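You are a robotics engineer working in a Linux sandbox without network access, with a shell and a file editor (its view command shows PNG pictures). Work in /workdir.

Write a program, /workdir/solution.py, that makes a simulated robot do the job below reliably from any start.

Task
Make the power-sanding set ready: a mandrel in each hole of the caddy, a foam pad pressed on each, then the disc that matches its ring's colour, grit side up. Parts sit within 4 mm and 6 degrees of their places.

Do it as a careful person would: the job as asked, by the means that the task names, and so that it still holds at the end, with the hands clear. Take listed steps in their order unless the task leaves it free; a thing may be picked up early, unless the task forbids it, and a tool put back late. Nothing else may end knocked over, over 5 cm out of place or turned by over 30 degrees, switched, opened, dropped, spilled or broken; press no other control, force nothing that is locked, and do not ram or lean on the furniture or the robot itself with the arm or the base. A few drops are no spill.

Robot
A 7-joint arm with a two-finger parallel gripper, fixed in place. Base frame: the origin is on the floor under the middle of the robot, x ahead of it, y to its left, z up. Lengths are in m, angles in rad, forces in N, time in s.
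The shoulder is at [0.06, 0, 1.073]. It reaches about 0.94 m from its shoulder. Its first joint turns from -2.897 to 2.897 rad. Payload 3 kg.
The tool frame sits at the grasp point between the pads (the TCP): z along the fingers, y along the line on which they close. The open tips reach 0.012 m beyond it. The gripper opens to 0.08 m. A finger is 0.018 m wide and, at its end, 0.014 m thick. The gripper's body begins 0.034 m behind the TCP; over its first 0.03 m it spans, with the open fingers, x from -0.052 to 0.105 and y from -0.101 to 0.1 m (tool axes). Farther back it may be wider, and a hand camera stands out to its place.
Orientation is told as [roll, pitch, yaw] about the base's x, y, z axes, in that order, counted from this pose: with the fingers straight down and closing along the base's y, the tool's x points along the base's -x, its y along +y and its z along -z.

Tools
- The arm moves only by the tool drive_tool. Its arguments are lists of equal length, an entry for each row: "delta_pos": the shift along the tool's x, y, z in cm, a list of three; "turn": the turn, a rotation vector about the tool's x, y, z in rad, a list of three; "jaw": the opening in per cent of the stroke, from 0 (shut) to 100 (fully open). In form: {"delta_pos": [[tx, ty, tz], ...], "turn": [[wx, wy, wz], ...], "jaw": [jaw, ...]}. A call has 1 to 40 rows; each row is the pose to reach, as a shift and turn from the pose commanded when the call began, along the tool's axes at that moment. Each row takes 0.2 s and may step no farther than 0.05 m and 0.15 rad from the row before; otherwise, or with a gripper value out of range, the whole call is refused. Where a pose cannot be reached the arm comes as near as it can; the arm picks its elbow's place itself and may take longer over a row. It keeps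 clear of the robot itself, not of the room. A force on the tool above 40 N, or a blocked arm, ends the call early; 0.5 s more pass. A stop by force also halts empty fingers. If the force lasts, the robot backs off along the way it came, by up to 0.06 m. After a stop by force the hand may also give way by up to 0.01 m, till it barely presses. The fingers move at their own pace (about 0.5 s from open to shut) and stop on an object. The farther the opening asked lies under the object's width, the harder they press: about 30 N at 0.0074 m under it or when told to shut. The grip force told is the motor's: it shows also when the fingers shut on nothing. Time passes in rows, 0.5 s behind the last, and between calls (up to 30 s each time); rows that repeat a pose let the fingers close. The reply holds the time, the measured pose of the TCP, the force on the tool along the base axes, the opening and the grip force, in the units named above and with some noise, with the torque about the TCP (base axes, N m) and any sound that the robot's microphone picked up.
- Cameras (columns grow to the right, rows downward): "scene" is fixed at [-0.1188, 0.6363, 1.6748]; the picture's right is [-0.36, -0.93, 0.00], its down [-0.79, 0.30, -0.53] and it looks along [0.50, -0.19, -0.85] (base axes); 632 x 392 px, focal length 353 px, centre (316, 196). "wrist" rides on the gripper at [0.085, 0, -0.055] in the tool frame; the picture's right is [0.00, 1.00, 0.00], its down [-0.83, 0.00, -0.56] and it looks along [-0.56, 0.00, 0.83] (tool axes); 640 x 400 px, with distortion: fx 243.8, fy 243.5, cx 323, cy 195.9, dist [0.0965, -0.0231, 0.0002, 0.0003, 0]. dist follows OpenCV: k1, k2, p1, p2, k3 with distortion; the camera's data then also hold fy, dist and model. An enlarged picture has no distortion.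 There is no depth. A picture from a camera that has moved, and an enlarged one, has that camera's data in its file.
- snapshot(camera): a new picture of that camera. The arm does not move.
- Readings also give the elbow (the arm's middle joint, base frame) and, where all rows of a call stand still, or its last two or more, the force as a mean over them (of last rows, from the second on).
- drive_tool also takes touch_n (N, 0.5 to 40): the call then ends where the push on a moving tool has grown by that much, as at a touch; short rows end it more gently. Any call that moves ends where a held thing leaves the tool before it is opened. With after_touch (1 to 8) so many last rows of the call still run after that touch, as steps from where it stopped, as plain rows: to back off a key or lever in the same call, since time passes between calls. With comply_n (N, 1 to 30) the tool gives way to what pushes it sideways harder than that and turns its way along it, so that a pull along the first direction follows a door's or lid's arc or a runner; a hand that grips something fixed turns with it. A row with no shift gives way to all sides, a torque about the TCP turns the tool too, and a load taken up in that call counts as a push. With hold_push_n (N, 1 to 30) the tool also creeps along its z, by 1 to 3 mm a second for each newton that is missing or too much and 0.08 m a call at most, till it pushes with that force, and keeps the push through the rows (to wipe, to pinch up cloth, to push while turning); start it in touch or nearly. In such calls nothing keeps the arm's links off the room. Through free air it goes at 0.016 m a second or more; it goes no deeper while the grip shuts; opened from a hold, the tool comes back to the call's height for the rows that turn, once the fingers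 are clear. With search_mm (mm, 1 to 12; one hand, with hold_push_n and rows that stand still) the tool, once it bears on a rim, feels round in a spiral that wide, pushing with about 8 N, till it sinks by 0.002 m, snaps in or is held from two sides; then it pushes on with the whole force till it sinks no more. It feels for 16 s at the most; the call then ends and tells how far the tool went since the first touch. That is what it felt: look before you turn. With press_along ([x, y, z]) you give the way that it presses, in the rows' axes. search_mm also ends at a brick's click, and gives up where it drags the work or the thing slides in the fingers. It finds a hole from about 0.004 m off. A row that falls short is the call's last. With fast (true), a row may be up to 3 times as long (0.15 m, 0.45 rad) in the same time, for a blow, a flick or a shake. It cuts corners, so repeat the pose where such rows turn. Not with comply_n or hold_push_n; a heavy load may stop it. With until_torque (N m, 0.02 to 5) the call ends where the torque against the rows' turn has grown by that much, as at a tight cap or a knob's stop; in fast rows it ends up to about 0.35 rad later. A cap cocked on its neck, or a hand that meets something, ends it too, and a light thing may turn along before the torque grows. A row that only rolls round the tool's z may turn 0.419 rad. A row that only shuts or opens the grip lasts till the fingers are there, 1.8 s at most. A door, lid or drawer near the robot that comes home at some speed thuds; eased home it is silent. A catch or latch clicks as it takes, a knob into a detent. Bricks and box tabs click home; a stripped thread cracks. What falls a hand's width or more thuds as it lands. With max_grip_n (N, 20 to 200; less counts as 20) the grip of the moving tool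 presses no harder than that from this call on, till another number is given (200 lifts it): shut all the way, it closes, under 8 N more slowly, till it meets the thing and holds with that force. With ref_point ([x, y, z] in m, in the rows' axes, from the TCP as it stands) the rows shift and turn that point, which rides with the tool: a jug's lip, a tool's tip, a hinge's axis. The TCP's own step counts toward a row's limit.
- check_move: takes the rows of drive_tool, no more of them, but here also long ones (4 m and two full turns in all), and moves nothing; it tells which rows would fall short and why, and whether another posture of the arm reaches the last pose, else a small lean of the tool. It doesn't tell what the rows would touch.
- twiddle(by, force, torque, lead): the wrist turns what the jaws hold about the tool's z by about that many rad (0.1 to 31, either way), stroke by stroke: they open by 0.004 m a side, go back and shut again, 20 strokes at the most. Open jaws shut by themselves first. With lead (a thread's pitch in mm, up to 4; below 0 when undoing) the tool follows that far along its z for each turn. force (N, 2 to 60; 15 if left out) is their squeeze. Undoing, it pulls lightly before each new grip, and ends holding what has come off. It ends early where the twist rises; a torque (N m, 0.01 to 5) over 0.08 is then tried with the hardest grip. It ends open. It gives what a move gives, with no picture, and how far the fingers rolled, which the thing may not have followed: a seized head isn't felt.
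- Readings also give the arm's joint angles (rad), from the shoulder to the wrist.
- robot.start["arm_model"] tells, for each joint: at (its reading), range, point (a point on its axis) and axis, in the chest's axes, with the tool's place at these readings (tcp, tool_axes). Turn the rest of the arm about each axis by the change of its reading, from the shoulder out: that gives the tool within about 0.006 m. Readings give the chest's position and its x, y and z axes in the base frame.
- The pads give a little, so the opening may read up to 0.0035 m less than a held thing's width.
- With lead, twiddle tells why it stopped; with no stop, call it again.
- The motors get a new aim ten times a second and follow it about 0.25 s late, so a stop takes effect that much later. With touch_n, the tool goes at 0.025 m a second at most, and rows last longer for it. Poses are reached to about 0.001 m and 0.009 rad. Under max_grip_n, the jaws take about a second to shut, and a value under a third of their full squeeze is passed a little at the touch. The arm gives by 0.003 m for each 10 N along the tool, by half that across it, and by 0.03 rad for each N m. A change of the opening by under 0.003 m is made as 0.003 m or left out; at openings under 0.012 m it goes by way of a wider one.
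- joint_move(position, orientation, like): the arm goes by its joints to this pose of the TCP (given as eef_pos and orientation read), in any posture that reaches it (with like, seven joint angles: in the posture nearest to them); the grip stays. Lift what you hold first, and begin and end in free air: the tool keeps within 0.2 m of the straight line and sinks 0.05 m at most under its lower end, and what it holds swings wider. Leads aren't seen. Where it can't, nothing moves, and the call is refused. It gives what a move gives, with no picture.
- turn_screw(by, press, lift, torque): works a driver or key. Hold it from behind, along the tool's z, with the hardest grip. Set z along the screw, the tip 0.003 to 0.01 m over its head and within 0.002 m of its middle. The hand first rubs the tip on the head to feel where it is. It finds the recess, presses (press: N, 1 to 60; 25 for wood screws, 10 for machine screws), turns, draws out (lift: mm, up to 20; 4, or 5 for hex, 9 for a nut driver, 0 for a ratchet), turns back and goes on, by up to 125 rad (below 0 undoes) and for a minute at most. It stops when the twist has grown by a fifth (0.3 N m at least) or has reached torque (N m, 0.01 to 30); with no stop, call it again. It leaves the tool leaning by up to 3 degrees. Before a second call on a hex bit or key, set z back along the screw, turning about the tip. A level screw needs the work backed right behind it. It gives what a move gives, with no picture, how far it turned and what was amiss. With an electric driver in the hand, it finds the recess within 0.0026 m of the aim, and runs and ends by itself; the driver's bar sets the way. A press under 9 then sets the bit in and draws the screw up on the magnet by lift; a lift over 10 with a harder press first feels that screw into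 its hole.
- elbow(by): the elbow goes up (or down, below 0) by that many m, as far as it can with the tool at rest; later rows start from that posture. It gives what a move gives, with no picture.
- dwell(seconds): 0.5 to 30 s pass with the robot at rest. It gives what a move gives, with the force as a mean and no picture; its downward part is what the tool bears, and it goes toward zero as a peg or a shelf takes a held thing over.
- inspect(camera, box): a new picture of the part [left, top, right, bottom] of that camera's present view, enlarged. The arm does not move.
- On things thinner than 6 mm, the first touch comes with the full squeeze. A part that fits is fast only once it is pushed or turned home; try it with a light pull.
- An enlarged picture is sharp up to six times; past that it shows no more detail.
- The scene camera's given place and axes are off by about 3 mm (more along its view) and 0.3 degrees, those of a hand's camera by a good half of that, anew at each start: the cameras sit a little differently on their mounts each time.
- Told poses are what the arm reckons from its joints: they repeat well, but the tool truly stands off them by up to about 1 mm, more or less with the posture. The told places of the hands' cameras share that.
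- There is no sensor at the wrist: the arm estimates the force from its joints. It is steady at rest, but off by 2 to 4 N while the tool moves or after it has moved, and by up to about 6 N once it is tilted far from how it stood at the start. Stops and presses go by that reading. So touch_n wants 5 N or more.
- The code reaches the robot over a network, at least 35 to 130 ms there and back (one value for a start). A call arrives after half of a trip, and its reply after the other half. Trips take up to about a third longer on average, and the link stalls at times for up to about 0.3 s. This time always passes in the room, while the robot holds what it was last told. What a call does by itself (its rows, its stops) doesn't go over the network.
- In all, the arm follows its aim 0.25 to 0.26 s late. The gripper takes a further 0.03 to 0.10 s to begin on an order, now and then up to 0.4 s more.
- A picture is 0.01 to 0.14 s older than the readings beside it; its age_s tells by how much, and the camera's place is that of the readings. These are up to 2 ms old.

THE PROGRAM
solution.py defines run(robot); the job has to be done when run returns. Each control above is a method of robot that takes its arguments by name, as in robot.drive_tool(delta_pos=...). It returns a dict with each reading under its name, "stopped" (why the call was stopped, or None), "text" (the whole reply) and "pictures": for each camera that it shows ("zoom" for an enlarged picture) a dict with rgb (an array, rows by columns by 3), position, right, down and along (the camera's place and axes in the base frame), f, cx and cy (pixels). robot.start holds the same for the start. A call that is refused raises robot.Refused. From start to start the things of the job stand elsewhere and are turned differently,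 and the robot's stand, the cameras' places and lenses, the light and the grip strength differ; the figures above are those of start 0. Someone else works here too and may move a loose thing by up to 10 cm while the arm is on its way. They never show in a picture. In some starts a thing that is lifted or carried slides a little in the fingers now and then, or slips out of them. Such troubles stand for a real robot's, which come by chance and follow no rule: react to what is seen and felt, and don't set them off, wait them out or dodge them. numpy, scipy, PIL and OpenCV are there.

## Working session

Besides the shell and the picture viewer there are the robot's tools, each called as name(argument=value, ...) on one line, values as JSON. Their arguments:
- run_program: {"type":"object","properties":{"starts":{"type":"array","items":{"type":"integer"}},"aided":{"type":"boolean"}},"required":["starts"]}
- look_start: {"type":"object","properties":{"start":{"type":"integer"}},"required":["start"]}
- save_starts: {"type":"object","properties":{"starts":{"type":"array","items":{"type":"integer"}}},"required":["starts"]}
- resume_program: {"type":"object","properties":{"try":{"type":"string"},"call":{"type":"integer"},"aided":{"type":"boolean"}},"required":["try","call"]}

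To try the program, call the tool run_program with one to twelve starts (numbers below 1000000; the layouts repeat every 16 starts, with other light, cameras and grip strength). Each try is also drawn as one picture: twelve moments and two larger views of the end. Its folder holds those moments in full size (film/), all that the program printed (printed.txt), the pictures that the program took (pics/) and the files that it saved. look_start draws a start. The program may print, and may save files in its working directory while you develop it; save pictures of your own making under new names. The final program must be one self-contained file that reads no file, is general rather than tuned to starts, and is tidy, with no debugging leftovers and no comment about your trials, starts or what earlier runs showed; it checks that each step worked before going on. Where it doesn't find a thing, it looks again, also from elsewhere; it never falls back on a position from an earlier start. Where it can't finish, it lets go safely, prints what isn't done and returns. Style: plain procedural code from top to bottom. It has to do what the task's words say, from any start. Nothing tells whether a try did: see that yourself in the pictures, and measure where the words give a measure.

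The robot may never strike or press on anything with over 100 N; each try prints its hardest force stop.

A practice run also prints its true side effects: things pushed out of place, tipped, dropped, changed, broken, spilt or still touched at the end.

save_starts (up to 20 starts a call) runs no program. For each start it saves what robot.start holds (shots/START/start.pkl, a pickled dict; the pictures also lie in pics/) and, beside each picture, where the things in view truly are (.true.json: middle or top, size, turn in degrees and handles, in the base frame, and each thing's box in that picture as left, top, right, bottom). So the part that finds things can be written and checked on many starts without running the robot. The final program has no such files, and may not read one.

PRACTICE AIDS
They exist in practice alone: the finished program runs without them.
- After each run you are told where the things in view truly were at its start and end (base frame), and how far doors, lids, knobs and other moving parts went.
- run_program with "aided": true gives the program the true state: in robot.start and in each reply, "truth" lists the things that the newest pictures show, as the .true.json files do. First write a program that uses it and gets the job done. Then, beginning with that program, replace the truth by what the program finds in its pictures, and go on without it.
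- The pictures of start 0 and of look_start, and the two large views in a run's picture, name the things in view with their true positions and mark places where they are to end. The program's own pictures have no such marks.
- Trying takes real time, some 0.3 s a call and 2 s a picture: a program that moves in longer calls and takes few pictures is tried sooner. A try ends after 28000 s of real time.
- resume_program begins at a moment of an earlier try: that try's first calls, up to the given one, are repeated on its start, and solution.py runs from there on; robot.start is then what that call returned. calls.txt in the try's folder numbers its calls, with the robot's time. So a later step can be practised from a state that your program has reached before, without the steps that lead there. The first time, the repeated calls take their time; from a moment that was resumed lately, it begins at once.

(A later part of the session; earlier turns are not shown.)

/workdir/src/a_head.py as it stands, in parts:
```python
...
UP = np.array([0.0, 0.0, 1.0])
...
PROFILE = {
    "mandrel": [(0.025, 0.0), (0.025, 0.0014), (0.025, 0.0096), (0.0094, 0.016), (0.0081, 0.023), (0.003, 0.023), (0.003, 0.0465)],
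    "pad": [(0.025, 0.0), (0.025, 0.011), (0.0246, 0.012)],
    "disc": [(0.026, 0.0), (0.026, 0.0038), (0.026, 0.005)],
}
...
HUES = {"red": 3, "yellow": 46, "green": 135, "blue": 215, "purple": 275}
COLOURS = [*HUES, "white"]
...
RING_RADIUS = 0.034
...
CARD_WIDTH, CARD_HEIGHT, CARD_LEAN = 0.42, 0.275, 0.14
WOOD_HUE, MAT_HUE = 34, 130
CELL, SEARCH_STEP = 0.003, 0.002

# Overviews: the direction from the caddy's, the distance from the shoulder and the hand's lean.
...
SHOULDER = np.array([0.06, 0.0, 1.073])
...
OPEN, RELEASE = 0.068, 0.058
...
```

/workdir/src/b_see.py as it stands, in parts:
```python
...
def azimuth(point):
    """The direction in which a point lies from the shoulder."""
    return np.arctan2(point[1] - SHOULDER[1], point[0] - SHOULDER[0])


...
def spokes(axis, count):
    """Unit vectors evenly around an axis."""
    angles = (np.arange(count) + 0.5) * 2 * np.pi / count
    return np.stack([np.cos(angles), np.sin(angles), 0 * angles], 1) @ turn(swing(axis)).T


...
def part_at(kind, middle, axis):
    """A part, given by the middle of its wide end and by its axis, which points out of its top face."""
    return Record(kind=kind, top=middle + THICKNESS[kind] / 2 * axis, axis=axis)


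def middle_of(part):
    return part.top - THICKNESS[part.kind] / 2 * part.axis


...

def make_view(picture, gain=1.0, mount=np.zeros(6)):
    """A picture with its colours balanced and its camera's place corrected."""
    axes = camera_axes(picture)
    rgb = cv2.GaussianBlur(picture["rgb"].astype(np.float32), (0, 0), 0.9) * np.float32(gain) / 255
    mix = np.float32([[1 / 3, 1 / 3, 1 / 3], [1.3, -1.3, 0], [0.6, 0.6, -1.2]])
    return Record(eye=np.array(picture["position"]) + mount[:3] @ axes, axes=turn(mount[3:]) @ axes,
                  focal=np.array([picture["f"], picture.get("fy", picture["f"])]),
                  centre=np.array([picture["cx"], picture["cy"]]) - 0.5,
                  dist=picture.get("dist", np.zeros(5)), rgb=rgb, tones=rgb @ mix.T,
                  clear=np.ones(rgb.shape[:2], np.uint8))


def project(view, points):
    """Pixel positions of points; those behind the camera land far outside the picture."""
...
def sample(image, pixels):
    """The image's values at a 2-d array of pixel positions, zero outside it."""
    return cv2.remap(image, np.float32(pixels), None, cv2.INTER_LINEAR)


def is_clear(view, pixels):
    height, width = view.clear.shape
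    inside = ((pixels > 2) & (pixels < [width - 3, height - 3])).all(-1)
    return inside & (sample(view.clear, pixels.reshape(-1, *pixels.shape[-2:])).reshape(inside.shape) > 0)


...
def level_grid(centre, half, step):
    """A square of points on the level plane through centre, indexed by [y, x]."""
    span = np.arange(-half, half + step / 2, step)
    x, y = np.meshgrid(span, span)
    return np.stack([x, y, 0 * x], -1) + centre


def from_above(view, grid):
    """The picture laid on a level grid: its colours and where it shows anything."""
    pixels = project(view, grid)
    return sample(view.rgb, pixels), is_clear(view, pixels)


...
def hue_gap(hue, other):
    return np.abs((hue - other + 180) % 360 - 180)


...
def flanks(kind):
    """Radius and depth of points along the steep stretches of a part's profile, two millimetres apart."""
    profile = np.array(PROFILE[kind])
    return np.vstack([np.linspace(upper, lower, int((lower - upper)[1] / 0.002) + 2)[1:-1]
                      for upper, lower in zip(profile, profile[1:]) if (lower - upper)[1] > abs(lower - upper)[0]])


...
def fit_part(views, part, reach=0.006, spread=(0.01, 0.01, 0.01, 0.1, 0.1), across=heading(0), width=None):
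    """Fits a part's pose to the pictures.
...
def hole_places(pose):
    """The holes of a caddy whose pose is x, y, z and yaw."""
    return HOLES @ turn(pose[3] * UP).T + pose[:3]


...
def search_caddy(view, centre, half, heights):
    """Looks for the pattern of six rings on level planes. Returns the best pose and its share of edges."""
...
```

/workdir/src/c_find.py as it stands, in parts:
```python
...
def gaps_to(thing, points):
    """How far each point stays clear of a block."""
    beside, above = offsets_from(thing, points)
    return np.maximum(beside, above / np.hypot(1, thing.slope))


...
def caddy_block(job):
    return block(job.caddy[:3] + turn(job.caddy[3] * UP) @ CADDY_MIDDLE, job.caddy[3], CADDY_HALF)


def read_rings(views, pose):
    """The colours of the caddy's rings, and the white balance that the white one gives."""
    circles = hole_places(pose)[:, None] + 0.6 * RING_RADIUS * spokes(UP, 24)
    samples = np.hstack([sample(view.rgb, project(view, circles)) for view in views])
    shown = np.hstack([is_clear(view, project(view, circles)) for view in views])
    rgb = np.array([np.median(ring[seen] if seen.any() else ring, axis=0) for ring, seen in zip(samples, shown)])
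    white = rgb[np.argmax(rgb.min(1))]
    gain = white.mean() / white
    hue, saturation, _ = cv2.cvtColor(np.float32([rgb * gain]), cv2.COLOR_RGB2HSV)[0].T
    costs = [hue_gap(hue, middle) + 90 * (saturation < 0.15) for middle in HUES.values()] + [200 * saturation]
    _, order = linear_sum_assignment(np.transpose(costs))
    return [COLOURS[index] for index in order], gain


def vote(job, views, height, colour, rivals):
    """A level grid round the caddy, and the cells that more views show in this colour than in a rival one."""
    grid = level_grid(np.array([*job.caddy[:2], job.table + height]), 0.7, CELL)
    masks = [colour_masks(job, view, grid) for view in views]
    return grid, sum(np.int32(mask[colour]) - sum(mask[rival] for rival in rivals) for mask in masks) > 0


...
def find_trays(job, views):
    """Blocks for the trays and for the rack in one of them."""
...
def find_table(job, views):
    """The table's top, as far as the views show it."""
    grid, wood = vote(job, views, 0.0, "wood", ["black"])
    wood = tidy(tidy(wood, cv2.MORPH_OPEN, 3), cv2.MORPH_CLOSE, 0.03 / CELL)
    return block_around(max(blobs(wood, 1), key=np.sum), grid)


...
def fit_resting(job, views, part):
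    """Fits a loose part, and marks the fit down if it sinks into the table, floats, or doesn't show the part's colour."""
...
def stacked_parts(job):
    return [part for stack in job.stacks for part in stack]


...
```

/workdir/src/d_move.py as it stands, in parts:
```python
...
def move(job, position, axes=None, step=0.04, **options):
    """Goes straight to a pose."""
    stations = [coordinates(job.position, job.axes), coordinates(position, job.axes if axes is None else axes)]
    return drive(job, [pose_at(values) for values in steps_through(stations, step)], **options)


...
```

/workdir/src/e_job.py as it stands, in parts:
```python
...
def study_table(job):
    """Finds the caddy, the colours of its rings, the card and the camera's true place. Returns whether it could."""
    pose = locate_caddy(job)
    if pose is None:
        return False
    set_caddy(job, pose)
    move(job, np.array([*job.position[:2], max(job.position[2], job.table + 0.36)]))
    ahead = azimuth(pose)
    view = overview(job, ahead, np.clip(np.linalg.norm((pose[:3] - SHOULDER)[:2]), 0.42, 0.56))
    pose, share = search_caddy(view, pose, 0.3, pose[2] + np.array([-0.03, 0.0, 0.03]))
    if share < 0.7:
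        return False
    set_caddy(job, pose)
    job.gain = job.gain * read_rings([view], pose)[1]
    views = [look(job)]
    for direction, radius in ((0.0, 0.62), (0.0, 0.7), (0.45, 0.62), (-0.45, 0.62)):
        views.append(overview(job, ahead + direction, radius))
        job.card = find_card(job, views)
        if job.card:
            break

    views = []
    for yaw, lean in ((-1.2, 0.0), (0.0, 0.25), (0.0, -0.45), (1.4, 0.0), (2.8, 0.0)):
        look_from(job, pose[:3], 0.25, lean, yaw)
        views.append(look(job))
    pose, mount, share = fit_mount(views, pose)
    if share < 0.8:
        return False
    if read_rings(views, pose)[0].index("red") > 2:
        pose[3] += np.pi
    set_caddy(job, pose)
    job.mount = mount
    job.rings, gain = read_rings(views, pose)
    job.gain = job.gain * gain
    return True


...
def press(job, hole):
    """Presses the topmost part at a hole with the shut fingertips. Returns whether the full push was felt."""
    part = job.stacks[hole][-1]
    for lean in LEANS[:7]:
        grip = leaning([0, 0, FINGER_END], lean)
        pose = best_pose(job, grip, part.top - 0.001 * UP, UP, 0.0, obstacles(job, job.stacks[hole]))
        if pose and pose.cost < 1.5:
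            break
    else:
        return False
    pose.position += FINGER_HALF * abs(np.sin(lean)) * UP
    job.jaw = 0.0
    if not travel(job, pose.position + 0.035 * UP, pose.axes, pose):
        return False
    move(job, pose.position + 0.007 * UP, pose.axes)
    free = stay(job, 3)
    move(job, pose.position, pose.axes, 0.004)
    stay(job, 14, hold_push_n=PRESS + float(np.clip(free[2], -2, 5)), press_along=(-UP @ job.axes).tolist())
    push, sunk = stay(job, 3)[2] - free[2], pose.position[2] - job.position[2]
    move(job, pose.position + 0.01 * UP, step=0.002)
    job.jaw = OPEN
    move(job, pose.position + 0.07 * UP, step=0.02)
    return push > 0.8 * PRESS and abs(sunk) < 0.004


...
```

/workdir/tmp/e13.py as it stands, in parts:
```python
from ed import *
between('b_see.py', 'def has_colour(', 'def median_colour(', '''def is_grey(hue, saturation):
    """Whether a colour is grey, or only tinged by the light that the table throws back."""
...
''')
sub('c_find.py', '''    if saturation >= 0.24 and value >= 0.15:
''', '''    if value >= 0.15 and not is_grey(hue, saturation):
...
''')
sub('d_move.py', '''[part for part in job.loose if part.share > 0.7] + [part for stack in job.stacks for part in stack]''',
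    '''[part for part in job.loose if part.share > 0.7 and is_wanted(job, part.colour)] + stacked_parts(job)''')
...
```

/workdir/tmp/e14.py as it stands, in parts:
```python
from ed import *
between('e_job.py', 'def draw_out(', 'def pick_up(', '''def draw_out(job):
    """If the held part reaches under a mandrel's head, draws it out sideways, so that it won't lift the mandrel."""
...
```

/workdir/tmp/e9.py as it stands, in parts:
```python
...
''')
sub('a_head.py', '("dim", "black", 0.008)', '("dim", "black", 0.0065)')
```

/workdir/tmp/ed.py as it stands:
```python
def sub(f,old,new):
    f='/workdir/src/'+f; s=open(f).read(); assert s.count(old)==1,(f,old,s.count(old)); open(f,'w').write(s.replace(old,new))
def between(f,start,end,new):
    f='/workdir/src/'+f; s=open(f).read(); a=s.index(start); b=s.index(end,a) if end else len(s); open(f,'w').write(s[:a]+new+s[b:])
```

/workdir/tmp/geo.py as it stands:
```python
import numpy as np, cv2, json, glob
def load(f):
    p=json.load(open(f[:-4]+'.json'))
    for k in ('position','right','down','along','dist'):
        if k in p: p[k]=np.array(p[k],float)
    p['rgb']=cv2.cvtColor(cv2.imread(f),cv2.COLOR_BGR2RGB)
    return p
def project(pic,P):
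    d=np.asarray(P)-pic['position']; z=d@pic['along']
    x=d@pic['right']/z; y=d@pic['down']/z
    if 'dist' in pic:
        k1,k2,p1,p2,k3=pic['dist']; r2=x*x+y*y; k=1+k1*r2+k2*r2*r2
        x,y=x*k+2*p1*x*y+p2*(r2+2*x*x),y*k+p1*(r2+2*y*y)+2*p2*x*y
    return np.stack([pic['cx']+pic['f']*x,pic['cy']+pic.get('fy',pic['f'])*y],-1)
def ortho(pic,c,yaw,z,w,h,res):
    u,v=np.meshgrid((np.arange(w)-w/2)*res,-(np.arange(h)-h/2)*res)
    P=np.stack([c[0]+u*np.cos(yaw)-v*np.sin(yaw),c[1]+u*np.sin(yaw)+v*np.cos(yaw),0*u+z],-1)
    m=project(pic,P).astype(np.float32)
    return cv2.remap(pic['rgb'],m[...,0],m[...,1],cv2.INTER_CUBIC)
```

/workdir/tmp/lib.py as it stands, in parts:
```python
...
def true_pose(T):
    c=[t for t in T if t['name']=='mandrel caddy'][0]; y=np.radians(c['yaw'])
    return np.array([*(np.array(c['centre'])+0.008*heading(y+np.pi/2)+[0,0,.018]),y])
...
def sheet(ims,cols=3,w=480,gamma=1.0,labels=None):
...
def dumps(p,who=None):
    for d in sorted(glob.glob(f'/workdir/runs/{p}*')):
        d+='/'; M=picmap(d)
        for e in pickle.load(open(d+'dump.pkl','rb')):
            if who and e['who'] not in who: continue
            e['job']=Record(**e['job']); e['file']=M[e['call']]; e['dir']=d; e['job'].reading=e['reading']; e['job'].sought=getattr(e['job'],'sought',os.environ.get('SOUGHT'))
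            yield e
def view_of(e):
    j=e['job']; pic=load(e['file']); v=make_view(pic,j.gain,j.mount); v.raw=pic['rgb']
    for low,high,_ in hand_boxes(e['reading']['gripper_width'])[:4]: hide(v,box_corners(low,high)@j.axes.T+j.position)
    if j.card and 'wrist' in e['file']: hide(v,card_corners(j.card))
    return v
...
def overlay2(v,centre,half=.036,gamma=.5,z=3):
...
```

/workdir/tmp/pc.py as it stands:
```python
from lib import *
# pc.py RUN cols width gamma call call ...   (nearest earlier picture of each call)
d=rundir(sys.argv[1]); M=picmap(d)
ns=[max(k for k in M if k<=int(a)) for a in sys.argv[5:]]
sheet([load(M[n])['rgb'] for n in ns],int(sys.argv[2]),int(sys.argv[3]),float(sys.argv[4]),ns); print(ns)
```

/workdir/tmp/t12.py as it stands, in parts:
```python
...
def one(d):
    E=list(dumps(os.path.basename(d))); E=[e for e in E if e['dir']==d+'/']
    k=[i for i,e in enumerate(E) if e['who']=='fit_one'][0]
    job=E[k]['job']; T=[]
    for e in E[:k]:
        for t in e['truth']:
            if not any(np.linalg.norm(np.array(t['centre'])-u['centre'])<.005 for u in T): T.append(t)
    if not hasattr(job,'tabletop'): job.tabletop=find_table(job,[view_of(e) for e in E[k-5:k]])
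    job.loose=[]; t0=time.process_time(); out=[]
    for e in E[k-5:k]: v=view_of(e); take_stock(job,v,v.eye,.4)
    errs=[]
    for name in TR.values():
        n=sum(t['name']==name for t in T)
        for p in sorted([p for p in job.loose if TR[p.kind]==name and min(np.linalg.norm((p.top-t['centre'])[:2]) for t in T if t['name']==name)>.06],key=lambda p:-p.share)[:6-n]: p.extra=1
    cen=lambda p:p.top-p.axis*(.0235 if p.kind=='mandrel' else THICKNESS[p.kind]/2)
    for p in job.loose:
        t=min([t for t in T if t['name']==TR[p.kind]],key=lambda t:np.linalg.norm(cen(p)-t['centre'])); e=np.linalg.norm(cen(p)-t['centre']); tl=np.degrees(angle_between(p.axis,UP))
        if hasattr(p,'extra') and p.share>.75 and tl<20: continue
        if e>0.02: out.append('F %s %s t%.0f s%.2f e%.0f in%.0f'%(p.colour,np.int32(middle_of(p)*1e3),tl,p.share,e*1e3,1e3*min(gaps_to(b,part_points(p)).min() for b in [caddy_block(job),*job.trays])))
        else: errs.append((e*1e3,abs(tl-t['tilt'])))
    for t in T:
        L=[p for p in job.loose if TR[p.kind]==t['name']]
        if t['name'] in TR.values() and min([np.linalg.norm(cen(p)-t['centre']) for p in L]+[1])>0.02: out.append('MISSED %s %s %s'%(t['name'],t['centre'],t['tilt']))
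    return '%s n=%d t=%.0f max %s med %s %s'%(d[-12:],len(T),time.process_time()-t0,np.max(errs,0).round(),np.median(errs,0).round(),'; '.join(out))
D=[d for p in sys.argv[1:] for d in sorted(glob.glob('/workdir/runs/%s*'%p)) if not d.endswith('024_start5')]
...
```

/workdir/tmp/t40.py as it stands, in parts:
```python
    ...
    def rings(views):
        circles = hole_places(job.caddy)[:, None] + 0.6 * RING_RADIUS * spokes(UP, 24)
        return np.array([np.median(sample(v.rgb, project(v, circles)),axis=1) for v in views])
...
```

save_starts(starts=[2060,2061,2062,2063,2064,2065,2066,2067,2068,2069,2070,2071,2072,2073,2074,2075,2076,2077,2078,2079])

```text
shots/2060: start.pkl, pics/000_scene.true.json, pics/000_wrist.true.json
shots/2061: start.pkl, pics/000_scene.true.json, pics/000_wrist.true.json
shots/2062: start.pkl, pics/000_scene.true.json, pics/000_wrist.true.json
shots/2063: start.pkl, pics/000_scene.true.json, pics/000_wrist.true.json
shots/2064: start.pkl, pics/000_scene.true.json, pics/000_wrist.true.json
shots/2065: start.pkl, pics/000_scene.true.json, pics/000_wrist.true.json
shots/2066: start.pkl, pics/000_scene.true.json, pics/000_wrist.true.json
shots/2067: start.pkl, pics/000_scene.true.json, pics/000_wrist.true.json
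shots/2068: start.pkl, pics/000_scene.true.json, pics/000_wrist.true.json
shots/2069: start.pkl, pics/000_scene.true.json, pics/000_wrist.true.json
shots/2070: start.pkl, pics/000_scene.true.json, pics/000_wrist.true.json
shots/2071: start.pkl, pics/000_scene.true.json, pics/000_wrist.true.json
shots/2072: start.pkl, pics/000_scene.true.json, pics/000_wrist.true.json
shots/2073: start.pkl, pics/000_scene.true.json, pics/000_wrist.true.json
shots/2074: start.pkl, pics/000_scene.true.json, pics/000_wrist.true.json
shots/2075: start.pkl, pics/000_scene.true.json, pics/000_wrist.true.json
shots/2076: start.pkl, pics/000_scene.true.json, pics/000_wrist.true.json
shots/2077: start.pkl, pics/000_scene.true.json, pics/000_wrist.true.json
shots/2078: start.pkl, pics/000_scene.true.json, pics/000_wrist.true.json
shots/2079: start.pkl, pics/000_scene.true.json, pics/000_wrist.true.json
```

save_starts(starts=[2080,2081,2082,2083,2084,2085,2086,2087,2088,2089,2090,2091,2092,2093,2094,2095,2096,2097,2098,2099])

```text
shots/2080: start.pkl, pics/000_scene.true.json, pics/000_wrist.true.json
shots/2081: start.pkl, pics/000_scene.true.json, pics/000_wrist.true.json
shots/2082: start.pkl, pics/000_scene.true.json, pics/000_wrist.true.json
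shots/2083: start.pkl, pics/000_scene.true.json, pics/000_wrist.true.json
shots/2084: start.pkl, pics/000_scene.true.json, pics/000_wrist.true.json
shots/2085: start.pkl, pics/000_scene.true.json, pics/000_wrist.true.json
shots/2086: start.pkl, pics/000_scene.true.json, pics/000_wrist.true.json
shots/2087: start.pkl, pics/000_scene.true.json, pics/000_wrist.true.json
shots/2088: start.pkl, pics/000_scene.true.json, pics/000_wrist.true.json
shots/2089: start.pkl, pics/000_scene.true.json, pics/000_wrist.true.json
shots/2090: start.pkl, pics/000_scene.true.json, pics/000_wrist.true.json
shots/2091: start.pkl, pics/000_scene.true.json, pics/000_wrist.true.json
shots/2092: start.pkl, pics/000_scene.true.json, pics/000_wrist.true.json
shots/2093: start.pkl, pics/000_scene.true.json, pics/000_wrist.true.json
shots/2094: start.pkl, pics/000_scene.true.json, pics/000_wrist.true.json
shots/2095: start.pkl, pics/000_scene.true.json, pics/000_wrist.true.json
shots/2096: start.pkl, pics/000_scene.true.json, pics/000_wrist.true.json
shots/2097: start.pkl, pics/000_scene.true.json, pics/000_wrist.true.json
shots/2098: start.pkl, pics/000_scene.true.json, pics/000_wrist.true.json
shots/2099: start.pkl, pics/000_scene.true.json, pics/000_wrist.true.json
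```

```bash
cd /workdir/tmp && cat > t41.py <<'E'
from lib import *
from multiprocessing import Pool
cv2.setNumThreads(1)
def one(s):
    S=pickle.load(open(f'/workdir/shots/{s}/start.pkl','rb'))
    T=json.load(open(f'/workdir/shots/{s}/pics/000_scene.true.json'))
    T=T['things'] if isinstance(T,dict) else T
    pic=S['pictures']['wrist']; v=make_view(pic); hsv=cv2.cvtColor(v.rgb,cv2.COLOR_RGB2HSV)
    w=(hue_gap(hsv[...,0],32)<12)&(hsv[...,1]>.3)&(hsv[...,1]<.6)&(hsv[...,2]>.28)
    wood=np.median(hsv[w],0)
    g=np.float32(pic['rgb']).mean(2); hp=g-cv2.medianBlur(np.uint8(g),3)
    lap=np.abs(cv2.filter2D(g,-1,np.float32([[1,-2,1],[-2,4,-2],[1,-2,1]])))/6
    noise=np.median(lap[w])*1.48
    gr=lambda a:np.hypot(cv2.Sobel(a,-1,1,0),cv2.Sobel(a,-1,0,1))
    a,b=gr(g),gr(cv2.GaussianBlur(g,(0,0),1.5)); m=b>np.percentile(b,99)
    sharp=np.median(a[m]/b[m])
    centre, heights = SHOULDER + [0.4, 0.1, 0.0], np.arange(0.66, 0.92, 0.03)
    pose,share=search_caddy(make_view(S['pictures']['scene']),centre,.75,heights)
    err=np.linalg.norm(pose[:3]-true_pose(T)[:3])
    return s,*wood,noise,sharp,(pic['rgb'].max(2)>=254).mean(),share,err
R=np.array(Pool(2).map(one,range(2000,2100)))
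np.save('light.npy',R)
names='hue sat val noise sharp clip share err'.split()
for k,n in enumerate(names,1):
    o=np.argsort(R[:,k]); print(n,'med %.3f'%np.median(R[:,k]),'low',[(int(R[i,0]),round(R[i,k],3)) for i in o[:4]],'high',[(int(R[i,0]),round(R[i,k],3)) for i in o[::-1][:5]])
E
time python3 t41.py 2>&1 | sed 's/np.float64//g'
```

```text
hue med 33.728 low [(2056, (22.835)), (2075, (29.957)), (2074, (30.521)), (2086, (30.713))] high [(2021, (42.519)), (2069, (40.517)), (2076, (38.882)), (2006, (38.289)), (2055, (37.638))]
sat med 0.453 low [(2069, (0.347)), (2006, (0.347)), (2090, (0.362)), (2076, (0.37))] high [(2089, (0.521)), (2091, (0.517)), (2056, (0.516)), (2046, (0.516)), (2052, (0.513))]
val med 0.541 low [(2056, (0.396)), (2060, (0.426)), (2047, (0.449)), (2065, (0.454))] high [(2000, (0.713)), (2062, (0.696)), (2094, (0.674)), (2003, (0.668)), (2050, (0.658))]
noise med 0.740 low [(2040, (0.411)), (2033, (0.411)), (2019, (0.411)), (2036, (0.411))] high [(2096, (1.644)), (2026, (1.562)), (2054, (1.316)), (2004, (1.233)), (2073, (1.233))]
sharp med 1.741 low [(2042, (1.452)), (2043, (1.496)), (2033, (1.512)), (2072, (1.514))] high [(2064, (2.049)), (2026, (2.034)), (2074, (2.028)), (2097, (2.023)), (2095, (2.015))]
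clip med 0.000 low [(2001, (0.0)), (2002, (0.0)), (2007, (0.0)), (2005, (0.0))] high [(2056, (0.068)), (2062, (0.044)), (2094, (0.036)), (2015, (0.033)), (2075, (0.031))]
share med 1.000 low [(2006, (0.403)), (2019, (0.456)), (2060, (0.491)), (2013, (0.878))] high [(2097, (1.0)), (2089, (1.0)), (2092, (1.0)), (2094, (1.0)), (2071, (1.0))]
err med 0.011 low [(2086, (0.002)), (2015, (0.003)), (2044, (0.004)), (2023, (0.004))] high [(2006, (0.365)), (2060, (0.352)), (2019, (0.348)), (2013, (0.036)), (2083, (0.034))]
real	0m30.417s
user	0m54.735s
sys	0m3.007s
```

```bash
cd /workdir/tmp && python3 - <<'E'
from lib import *
L=[(2056,'wrist'),(2021,'wrist'),(2069,'wrist'),(2000,'wrist'),(2062,'wrist'),(2060,'wrist'),(2096,'wrist'),(2042,'wrist'),(2089,'wrist'),(2006,'scene'),(2019,'scene'),(2060,'scene')]
sheet([pickle.load(open(f'/workdir/shots/{s}/start.pkl','rb'))['pictures'][c]['rgb'] for s,c in L],3,500,1.0,L)
E
```

```text
(no output)
```

View /workdir/tmp/a.png

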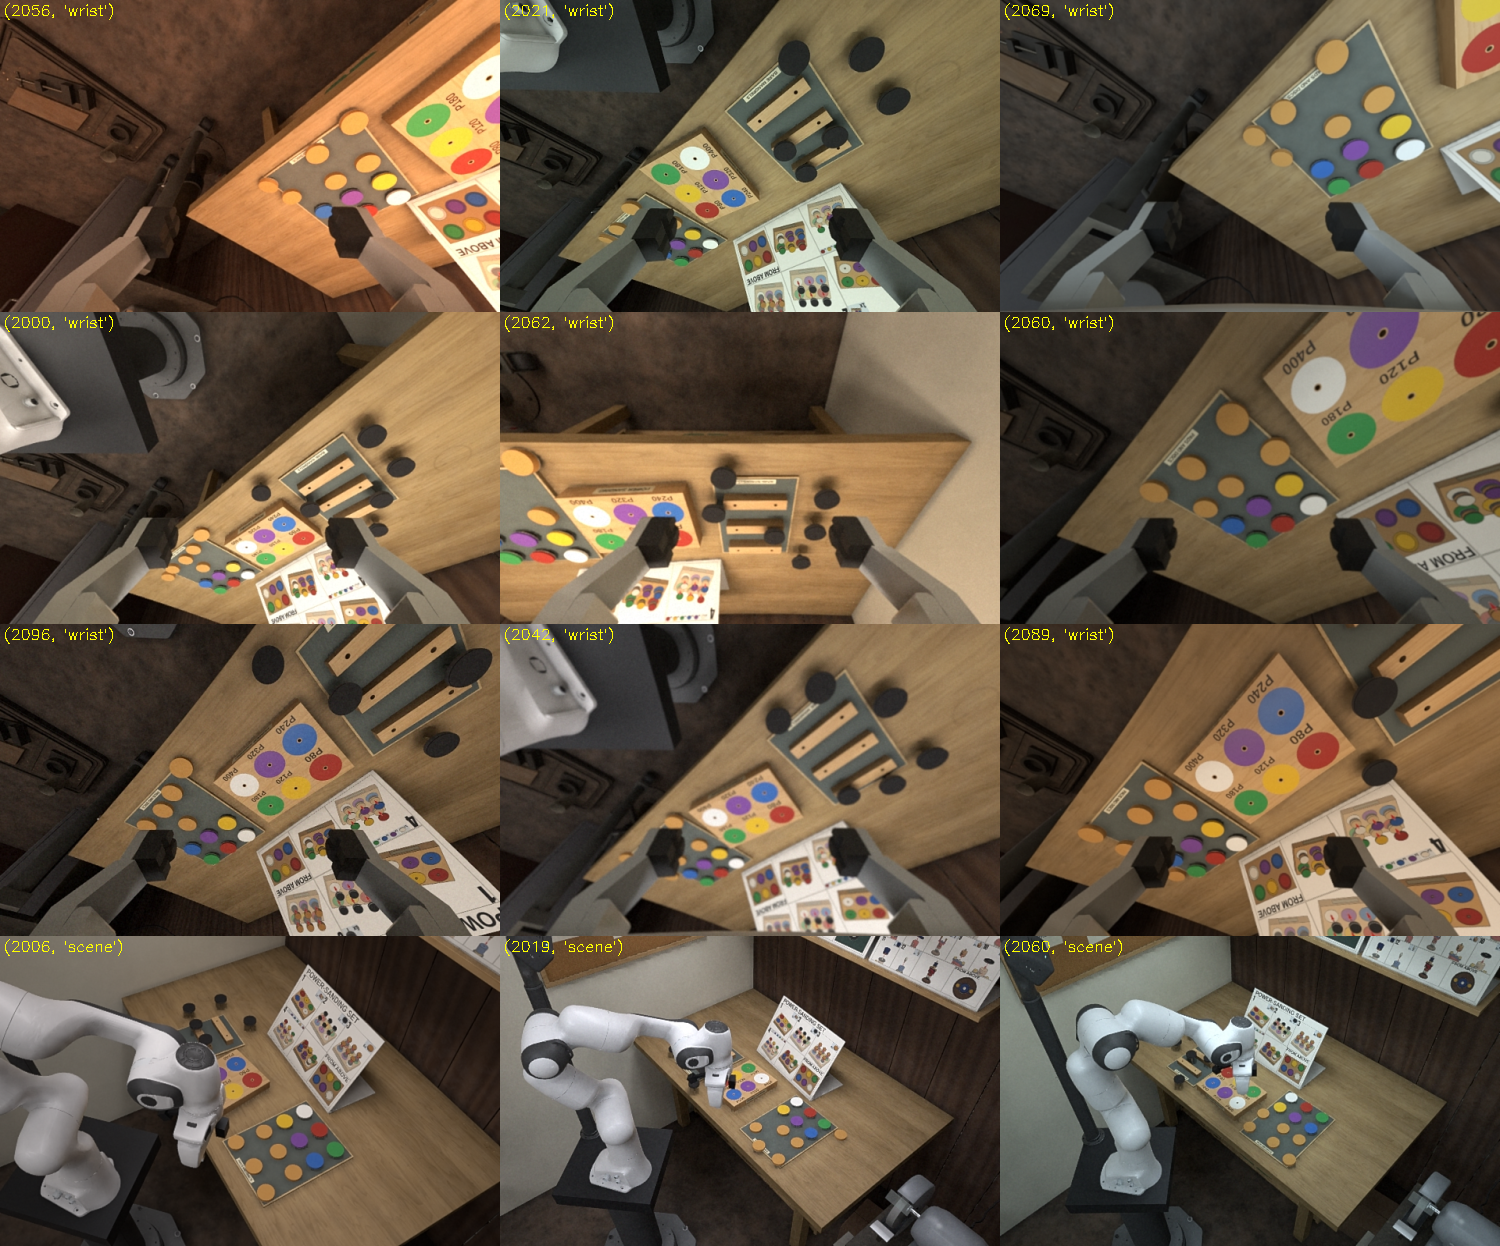

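```bash
cd /workdir/tmp && python3 - <<'E'
from lib import *
S=pickle.load(open('colours.pkl','rb'))
W=np.array([r['wood']*r['gain'] for s,r in S.items() if s!=350]); Wn=W/W[:,:1]; print('wood',Wn.mean(0),Wn.std(0), W[:,0].mean())
ref=Wn.mean(0)*.49
R=[]
for s,r in S.items():
    g=ref/r['wood']; r['g']=g
    f=r['first'].copy(); f[f>.98]=np.nan; f[f==0]=np.nan
    R.append(f*g)
R=np.array(R); np.set_printoptions(precision=3)
print(np.nanmedian(R,0)); print(np.nanstd(R/np.nanmedian(R,0),0))
REF=np.nanmedian(R,0)
err=[]
for s,r in S.items():
    f=r['first']; ok=(f<.98)&(f>0)
    g=(REF*ok).sum(0)/(f*ok).sum(0)
    L=np.log(REF/np.maximum(f,1e-3)); w=ok*REF**2
    c=np.zeros(3)
    for _ in range(20):
        a=((L-c)*w).sum(1)/np.maximum(w.sum(1),1e-9); c=((L-a[:,None])*w).sum(0)/w.sum(0)
    e=np.log(g/r['g']); e2=c-np.log(r['g'])
    err.append([e.mean(),*(e-e.mean()),*(e2-e2.mean())])
err=np.array(err); print(err.std(0),np.abs(err).max(0), err[-1])
print('mat',np.median([r['mat']*r['g'] for r in S.values()],0), S[350]['mat']*S[350]['g'],S[317]['mat']*S[317]['g'])
print('value',np.sort([r['wood'][0] for r in S.values()])[[0,5,32,-6,-2,-1]])
E
```

```text
wood [1.   0.83 0.61] [0.   0.   0.01] 0.48959154
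[[0.592 0.295 0.289]
 [0.757 0.647 0.317]
 [0.316 0.558 0.377]
 [0.323 0.432 0.654]
 [0.489 0.38  0.596]
 [0.823 0.827 0.839]]
[[0.099 0.119 0.133]
 [0.086 0.087 0.115]
 [0.135 0.083 0.115]
 [0.095 0.087 0.089]
 [0.091 0.096 0.091]
 [0.082 0.087 0.09 ]]
[0.077 0.012 0.009 0.015 0.011 0.009 0.013] [0.192 0.029 0.021 0.042 0.034 0.028 0.052] [ 0.007 -0.021 -0.021  0.042 -0.023 -0.028  0.052]
mat [0.31  0.326 0.317] [0.324 0.337 0.322] [0.317 0.328 0.314]
value [0.421 0.462 0.506 0.587 0.645 0.708]
```

```bash
cd /workdir/tmp && cat > t42.py <<'E'
from lib import *
S=pickle.load(open('colours.pkl','rb'))
ref=np.array([1,.83,.61])*.49
out={}
for s,r in list(S.items())[-32:]:
    g=ref/r['wood']
    for e in dumps(os.path.basename(r['d'])):
        if e['dir']!=r['d']+'/' or e['who'] not in ('reach_for','is_seated'): continue
        j=e['job']; v=make_view(load(e['file']),1.0,j.mount)
        c=np.array(v.rgb.shape[1::-1])/2
        P=[p for p in j.loose+stacked_parts(j) if getattr(p,'share',1)>.8 and p.axis[2]>.95 and np.linalg.norm(project(v,p.top)-c)<60 and is_clear(v,project(v,p.top[None])[None]).all()]
        if e['who']=='is_seated': continue
        if len(P)!=1: continue
        p=P[0]; raw=np.median(sample(v.rgb,project(v,p.top+.014*spokes(UP,24))[None])[0],0)
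        out.setdefault(p.colour,[]).append([*(raw*g),raw.max()>.98,s])
pickle.dump(out,open('faces.pkl','wb'))
E
time python3 t42.py; python3 - <<'E'
from lib import *
out=pickle.load(open('faces.pkl','rb'))
for c,a in out.items():
    a=np.array(a); cl=a[:,3]>0; b=a[~cl,:3]; h=cv2.cvtColor(np.float32(b[None]),cv2.COLOR_RGB2HSV)[0]
    print(c,len(a),'clipped',cl.sum(),'rgb',np.median(b,0),'hue',np.percentile(h[:,0],[1,50,99]),'sat',np.percentile(h[:,1],[1,50,99]),'val',np.percentile(h[:,2],[1,50,99]),'B/G',np.percentile(b[:,2]/b[:,1],[1,50,99]))
S=pickle.load(open('/workdir/shots/2056/start.pkl','rb'))['pictures']['wrist']['rgb']
for n,(x,y) in dict(wood=(350,300),wood2=(300,260),wood3=(450,110),pad=(453,157),pad2=(430,232),yellow=(491,232),white=(509,253),mat=(450,210),purple=(454,252),caddy=(580,160),floor=(300,100)).items(): print(n,S[y-1:y+2,x-1:x+2].mean((0,1)).round(),end='; ')
E
```

```text
black 601 clipped 0 rgb [0.09 0.09 0.08] hue [  0.87  25.93 358.83] sat [0.02 0.1  0.51] val [0.04 0.09 0.5 ] B/G [0.54 0.97 1.04]
orange 590 clipped 0 rgb [0.46 0.33 0.19] hue [30.99 31.9  33.96] sat [0.56 0.6  0.66] val [0.25 0.46 0.76] B/G [0.48 0.56 0.59]
green 162 clipped 0 rgb [0.14 0.31 0.16] hue [123.95 129.01 131.61] sat [0.53 0.56 0.59] val [0.19 0.31 0.5 ] B/G [0.45 0.53 0.56]
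yellow 95 clipped 0 rgb [0.54 0.43 0.11] hue [43.17 44.16 46.02] sat [0.76 0.79 0.86] val [0.31 0.54 0.78] B/G [0.18 0.26 0.29]
white 88 clipped 1 rgb [0.56 0.55 0.54] hue [19.66 36.09 51.5 ] sat [0.01 0.04 0.11] val [0.33 0.56 0.84] B/G [0.93 0.97 0.99]
purple 95 clipped 0 rgb [0.28 0.17 0.35] hue [272.89 274.9  280.59] sat [0.5  0.51 0.54] val [0.22 0.35 0.57] B/G [2.   2.05 2.17]
red 102 clipped 0 rgb [0.36 0.12 0.09] hue [5.12 6.02 7.4 ] sat [0.71 0.74 0.82] val [0.22 0.36 0.55] B/G [0.65 0.78 0.83]
blue 88 clipped 0 rgb [0.12 0.22 0.39] hue [216.76 217.87 218.69] sat [0.65 0.69 0.71] val [0.23 0.39 0.63] B/G [1.68 1.77 1.82]
wood [223. 148.  89.]; wood2 [218. 144.  87.]; wood3 [246. 165. 102.]; pad [254. 188.  90.]; pad2 [255. 189.  91.]; yellow [255. 236.  69.]; white [254. 254. 243.]; mat [144. 117.  91.]; purple [204. 102. 165.]; caddy [254. 218. 134.]; floor [81. 55. 40.]; 
real	0m43.770s
user	0m37.955s
sys	0m3.477s
```

```bash
cd /workdir/tmp && cp -r ../src src_048 && cat ed.py && cat > e15.py <<'E'
from ed import *
A,B,C,D,E=['../src/'+n for n in ('a_head.py','b_see.py','c_find.py','d_move.py','e_job.py')]
sub(A,'WOOD_HUE, MAT_HUE = 34, 130\n','WOOD_HUE, MAT_HUE = 34, 130\nWOOD_RGB, RINGS_RGB = np.array([0.49, 0.407, 0.3]), np.array([0.55, 0.52, 0.51])\n')
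sub(B,'''def make_view(picture, gain=1.0, mount=np.zeros(6)):''','''def balanced(rgb, gain):
    """Colours with a gain applied. An overexposed channel is raised to what the other two suggest."""
    red, green, blue = np.moveaxis(np.float32(rgb * gain / 255), 2, 0)
    burnt = np.moveaxis(rgb > 250, 2, 0)
    green = np.maximum(green, burnt[1] * blue)
    blue = np.maximum(blue, burnt[2] * green)
    red = np.maximum(red, burnt[0] * (green + 0.85 * np.clip(green - blue, 0, blue)))
    return np.dstack([red, green, blue])


def make_view(picture, gain=1.0, mount=np.zeros(6)):''')
sub(B,'cv2.GaussianBlur(picture["rgb"].astype(np.float32), (0, 0), 0.9) * np.float32(gain) / 255','cv2.GaussianBlur(balanced(picture["rgb"], gain), (0, 0), 0.9)')
between(C,'def read_rings(','def vote(','''def ring_samples(views, pose):
    """The red, green and blue that the views show in each of the caddy's rings."""
    circles = hole_places(pose)[:, None] + 0.6 * RING_RADIUS * spokes(UP, 24)
    samples = np.hstack([sample(view.rgb, project(view, circles)) for view in views])
    shown = np.hstack([is_clear(view, project(view, circles)) for view in views])
    return np.array([np.median(ring[seen] if seen.any() else ring, axis=0) for ring, seen in zip(samples, shown)])


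def read_rings(views, pose):
    """The names of the rings' colours."""
    hue, saturation, _ = cv2.cvtColor(np.float32([ring_samples(views, pose)]), cv2.COLOR_RGB2HSV)[0].T
    costs = [hue_gap(hue, middle) + 90 * (saturation < 0.15) for middle in HUES.values()] + [200 * saturation]
    return [COLOURS[index] for index in linear_sum_assignment(np.transpose(costs))[1]]


def read_light(job, view):
    """The gain that evens out the light in an unbalanced view: roughly by the rings, then by the table's wood."""
    gain = RINGS_RGB / ring_samples([view], job.caddy).mean(0)
    grid = level_grid(np.array([*job.caddy[:2], job.table]), 0.5, 0.01)
    rgb, seen = from_above(view, grid)
    hue, saturation, value = cv2.split(cv2.cvtColor(np.float32(rgb * gain), cv2.COLOR_RGB2HSV))
    wooden = (seen & (gaps_to(caddy_block(job), grid - UP) > 0.03) & (rgb.max(2) < 0.97)
              & (hue_gap(hue, WOOD_HUE) < 14) & (np.abs(saturation - 0.39) < 0.17) & (value > 0.3))
    return WOOD_RGB / np.median(rgb[wooden], axis=0) if wooden.sum() > 100 else gain


''')
sub(E,'''    ahead = azimuth(pose)
    view = overview''','''    ahead, job.gain = azimuth(pose), 1.0
    view = overview''')
sub(E,'job.gain = job.gain * read_rings([view], pose)[1]','job.gain = read_light(job, view)')
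sub(E,'read_rings(views, pose)[0].index("red")','read_rings(views, pose).index("red")')
sub(E,'''    job.mount = mount
    job.rings, gain = read_rings(views, pose)
    job.gain = job.gain * gain
''','''    job.mount, job.rings = mount, read_rings(views, pose)
''')
sub(E,'''    move(job, pose.position + 0.01 * UP, step=0.002)
    job.jaw = OPEN
''','''    move(job, job.position + 0.01 * UP, step=0.002)
    move(job, pose.position + 0.025 * UP, step=0.01)
    job.jaw = OPEN
''')
E
python3 e15.py; cat >> lib.py <<'E'
_dumps=dumps; _G={}
def dumps(p,who=None):
    first={}
    for e in _dumps(p):
        d=e['dir']; j=e['job']
        if d not in first: first[d]=e
        if j.caddy is not None and d not in _G and first[d]['who']=='overview' and first[d]['call']<12 and e is not first[d]:
            j0=first[d]['job']; g=j0.gain; j0.gain=1.0; _G[d]=read_light(j,view_of(first[d])); j0.gain=g
        if d in _G and not os.environ.get('OLDGAIN'): j.gain=_G[d]
        if not who or e['who'] in who: yield e
E
python3 - <<'E'
from lib import *
S=pickle.load(open('colours.pkl','rb'))
from lib import _G
out=[]
for s,r in S.items():
    for e in dumps(os.path.basename(r['d'])):
        if e['dir']==r['d']+'/' and e['call']>12: break
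    g=_G[r['d']+'/']; out.append([*hsv] if (hsv:=cv2.cvtColor(np.float32([[r['mat']*g]]),cv2.COLOR_RGB2HSV)[0,0]) is not None else 0)
out=np.array(out); print(np.sort(out[:,0]).round()); print(np.sort(out[:,1]).round(3)[[0,1,2,30,-1]]*100,np.sort(out[:,2])[[0,30,-1]])
E
```

```text
def sub(f,old,new):
    f='/workdir/src/'+f; s=open(f).read(); assert s.count(old)==1,(f,old,s.count(old)); open(f,'w').write(s.replace(old,new))
def between(f,start,end,new):
    f='/workdir/src/'+f; s=open(f).read(); a=s.index(start); b=s.index(end,a) if end else len(s); open(f,'w').write(s[:a]+new+s[b:])
[115. 128. 130. 139. 140. 141. 141. 141. 141. 142. 143. 143. 144. 144. 144. 145. 145. 146. 146. 147. 148. 148. 149. 149. 149. 149. 150. 150. 151. 151. 152. 152. 152.
 152. 152. 153. 153. 153. 153. 154. 154. 154. 155. 155. 156. 156. 156. 156. 157. 157. 157. 159. 160. 160. 161. 162. 162. 164. 164. 167. 168. 168. 168. 169.]
[2.  2.7 2.8 4.4 5.9] [0.25 0.3  0.38]
```

```bash
cd /workdir/tmp && sed -i 's/^MAT_XX//' t12.py && python3 - <<'E'
s=open('t12.py').read()
s=s.replace("    if not hasattr(job,'tabletop'): job.tabletop=find_table(job,[view_of(e) for e in E[k-5:k]])\n","    VV=[view_of(e) for e in E[k-5:k]]; old=job.trays; job.tabletop=find_table(job,VV); job.trays=find_trays(job,VV)\n    tr='trays %d'%len(job.trays)+(' dev %.0f'%(1e3*max(min(np.abs(np.r_[a.centre-b.centre,a.half-b.half]).max() for b in job.trays) for a in old)) if old and job.trays else '')\n")
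s=s.replace("'%s n=%d t=%.0f max %s med %s %s'%(d[-12:],len(T),","'%s %s t=%.0f max %s med %s %s'%(d[-12:],tr,")
open('t12.py','w').write(s)
E
time python3 t12.py 046 047 048 | cut -c1-230
```

```text
046_start316 trays 5 dev 1 t=14 max [10.  5.] med [4. 2.] F orange [409 435 803] t29 s0.68 e209 in12
046_start317 trays 5 dev 2 t=17 max [9. 4.] med [2. 2.] 
046_start318 trays 5 dev 2 t=18 max [10. 17.] med [6. 3.] F black [ 520 -638  762] t131 s0.74 e870 in240
046_start319 trays 5 dev 0 t=14 max [ 9. 13.] med [6. 3.] 
046_start320 trays 5 dev 3 t=13 max [ 7. 11.] med [4. 2.] 
046_start321 trays 5 dev 0 t=18 max [ 7. 17.] med [5. 2.] F orange [448 362 803] t34 s0.64 e221 in9
046_start322 trays 5 dev 0 t=28 max [10. 17.] med [5. 3.] 
046_start323 trays 5 dev 0 t=14 max [ 7. 12.] med [4. 2.] 
046_start324 trays 5 dev 1 t=11 max [10. 24.] med [7. 3.] 
046_start325 trays 5 dev 2 t=15 max [20.  5.] med [3. 2.] F black [123 570 798] t65 s0.63 e36 in25
046_start326 trays 5 dev 1 t=16 max [11.  5.] med [2. 2.] 
046_start327 trays 5 dev 0 t=17 max [ 8. 20.] med [4. 2.] F black [155 408 828] t1 s0.63 e41 in17
047_start328 trays 5 dev 0 t=13 max [ 8. 17.] med [4. 3.] 
047_start329 trays 5 dev 1 t=28 max [10.  5.] med [5. 3.] 
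047_start330 trays 5 dev 0 t=14 max [ 8. 14.] med [4. 2.] F orange [681  95 756] t21 s0.91 e120 in9
047_start331 trays 5 dev 0 t=13 max [ 7. 15.] med [3. 2.] F black [254 809 824] t31 s0.74 e144 in59
047_start333 trays 5 dev 1 t=17 max [10.  5.] med [3. 2.] F black [422 799 773] t40 s0.92 e171 in63
047_start334 trays 5 dev 0 t=18 max [10. 12.] med [5. 3.] F black [ 515 -637  761] t131 s0.77 e869 in239; F black [ 679 -638  761] t132 s0.71 e865 in239
047_start336 trays 5 dev 2 t=17 max [ 9. 11.] med [5. 3.] F black [374 804 790] t58 s0.72 e124 in17
047_start338 trays 5 dev 0 t=24 max [ 9. 17.] med [4. 3.] F black [437 600 776] t29 s0.97 e76 in-13
048_start332 trays 5 dev 2 t=15 max [9. 5.] med [3. 2.] F orange [426 418 771] t69 s0.62 e179 in-29
048_start335 trays 5 dev 0 t=20 max [11. 13.] med [5. 3.] 
048_start337 trays 5 dev 1 t=15 max [ 9. 17.] med [3. 1.] F black [220 382 831] t61 s0.69 e63 in35
048_start339 trays 5 dev 1 t=13 max [ 9. 12.] med [4. 2.] 
048_start340 trays 5 dev 0 t=11 max [ 9. 19.] med [6. 3.] F black [382 515 776] t31 s0.94 e20 in-9; MISSED sanding mandrel [0.387, 0.509, 0.772] 0
048_start341 trays 5 dev 0 t=19 max [9. 5.] med [4. 2.] 
048_start342 trays 5 dev 0 t=12 max [10.  5.] med [4. 2.] 
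048_start343 trays 5 dev 2 t=17 max [12. 19.] med [3. 2.] 
048_start344 trays 5 dev 1 t=14 max [10.  5.] med [4. 2.] 
048_start345 trays 5 dev 0 t=55 max [10.  5.] med [6. 2.] 
048_start349 trays 5 dev 0 t=18 max [10.  5.] med [3. 2.] F black [416 796 778] t63 s0.96 e172 in64
048_start350 trays 5 t=19 max [ 9. 18.] med [6. 3.] F black [ 514 -638  762] t131 s0.73 e870 in235
real	5m13.054s
user	9m49.202s
sys	0m0.744s
```

```bash
cd /workdir/tmp && python3 pc.py 048_start350 4 400 0.7 213 217 218 221
```

```text
[213, 217, 218, 221]
```

View /workdir/tmp/a.png

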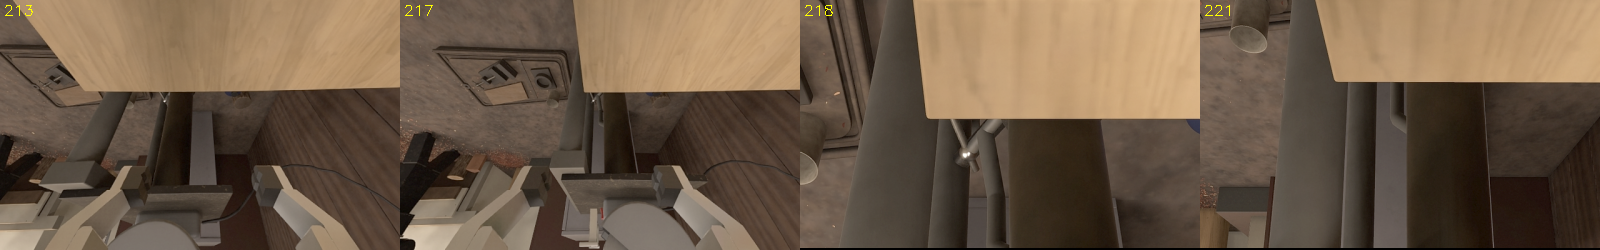

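```bash
cd /workdir/tmp && cat > t43.py <<'E'
from lib import *
ims=[]
for e in dumps('048_start332'):
    if e['call'] in (222,236,240,262,736,299):
        j=e['job']; v=view_of(e)
        p=part_at('mandrel',np.array([.260,.537,.753]),-UP); p.colour='black'
        f=fit_resting(j,[v],p); print(e['call'],round(f.share,2),f.top*1e3,f.axis, round(fit_part([v],p).share,2))
        ims.append(overlay2(v,middle_of(p)+.01*UP,.045,.7))
sheet(ims,3,420)
E
python3 t43.py
```

```text
222 0.59 [259.81 537.14 748.29] [ 0.  0. -1.] 0.59
236 0.65 [259.87 537.18 748.11] [ 0.  0. -1.] 0.65
240 0.55 [259.74 537.14 748.31] [-0.  0. -1.] 0.55
262 0.54 [259.52 537.07 748.59] [-0.  0. -1.] 0.54
299 0.54 [259.81 537.18 748.12] [-0.  0. -1.] 0.54
736 0.53 [259.86 537.09 748.01] [ 0.   -0.01 -1.  ] 0.53
```

View /workdir/tmp/a.png

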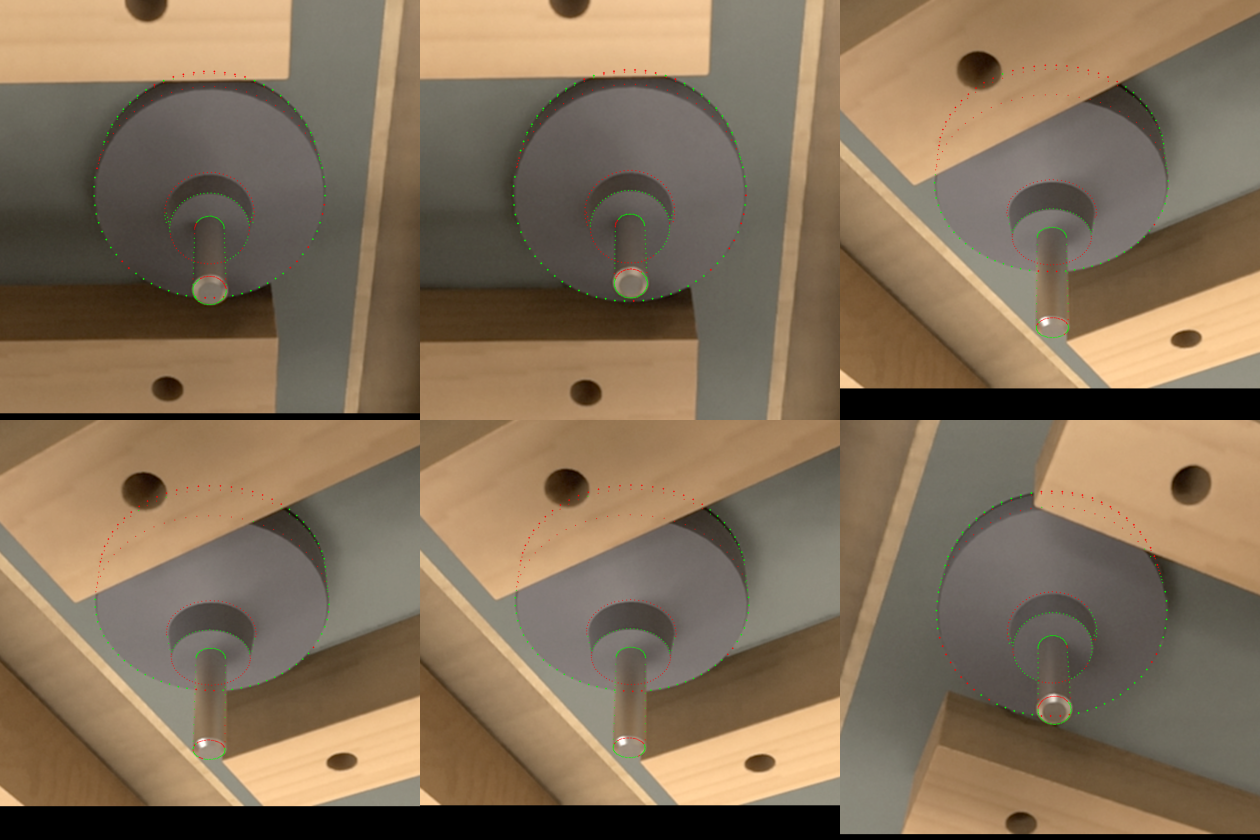

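```bash
cd /workdir/tmp && cat > t44.py <<'E'
from lib import *
import lib
V=[]
for e in dumps('048_start332'):
    if e['call'] in (222,236,240,262,736,299):
        j=e['job']; v=view_of(e)
        p=part_at('mandrel',np.array([.260,.537,.753]),-UP); p.colour='black'
        V.append((v,fit_resting(j,[v],p)))
for e in dumps('048_start345',('reach_for',)):
    if e['call'] in (235,237,270,272,302,304):
        j=e['job']; v=view_of(e); p=[p for p in j.loose if p.kind=='mandrel'][0]
        V.append((v,fit_resting(j,[v],p)))
P0=list(PROFILE['mandrel'])
def score(P):
    PROFILE['mandrel']=P; flanks.cache_clear()
    return np.array([fit_part([v],p,.002).share for v,p in V])
best=score(P0); print(best, best.mean()); P=np.array(P0)
for rnd in range(2):
  for idx in [[(3,0)],[(3,1)],[(4,0)],[(4,1),(5,1)],[(6,1)],[(2,1)],[(1,1)]]:
    for d in (-.001,-.0005,-.00025,.00025,.0005,.001):
        Q=P.copy()
        for i in idx: Q[i]+=d
        s=score([tuple(q) for q in Q])
        if s.mean()>best.mean()+.002: best=s; B=Q; print(idx,d,s.mean().round(3))
    P=B if 'B' in dir() else P
print(P*1e3,best)
E
python3 t44.py
```

```text
[0.58 0.65 0.55 0.54 0.54 0.53 0.84 0.74 0.82 0.8  0.84 0.85] 0.689830946234309
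[(3, 0)] -0.001 0.694
[(3, 0)] -0.0005 0.717
[(4, 1), (5, 1)] 0.00025 0.724
[(2, 1)] 0.00025 0.736
[(2, 1)] 0.0005 0.742
[(3, 1)] 0.00025 0.745
[[25.    0.  ]
 [25.    1.4 ]
 [25.   10.1 ]
 [ 8.9  16.25]
 [ 8.1  23.25]
 [ 3.   23.25]
 [ 3.   46.5 ]] [0.62 0.69 0.59 0.56 0.57 0.56 0.86 0.85 0.92 0.89 0.93 0.88]
```

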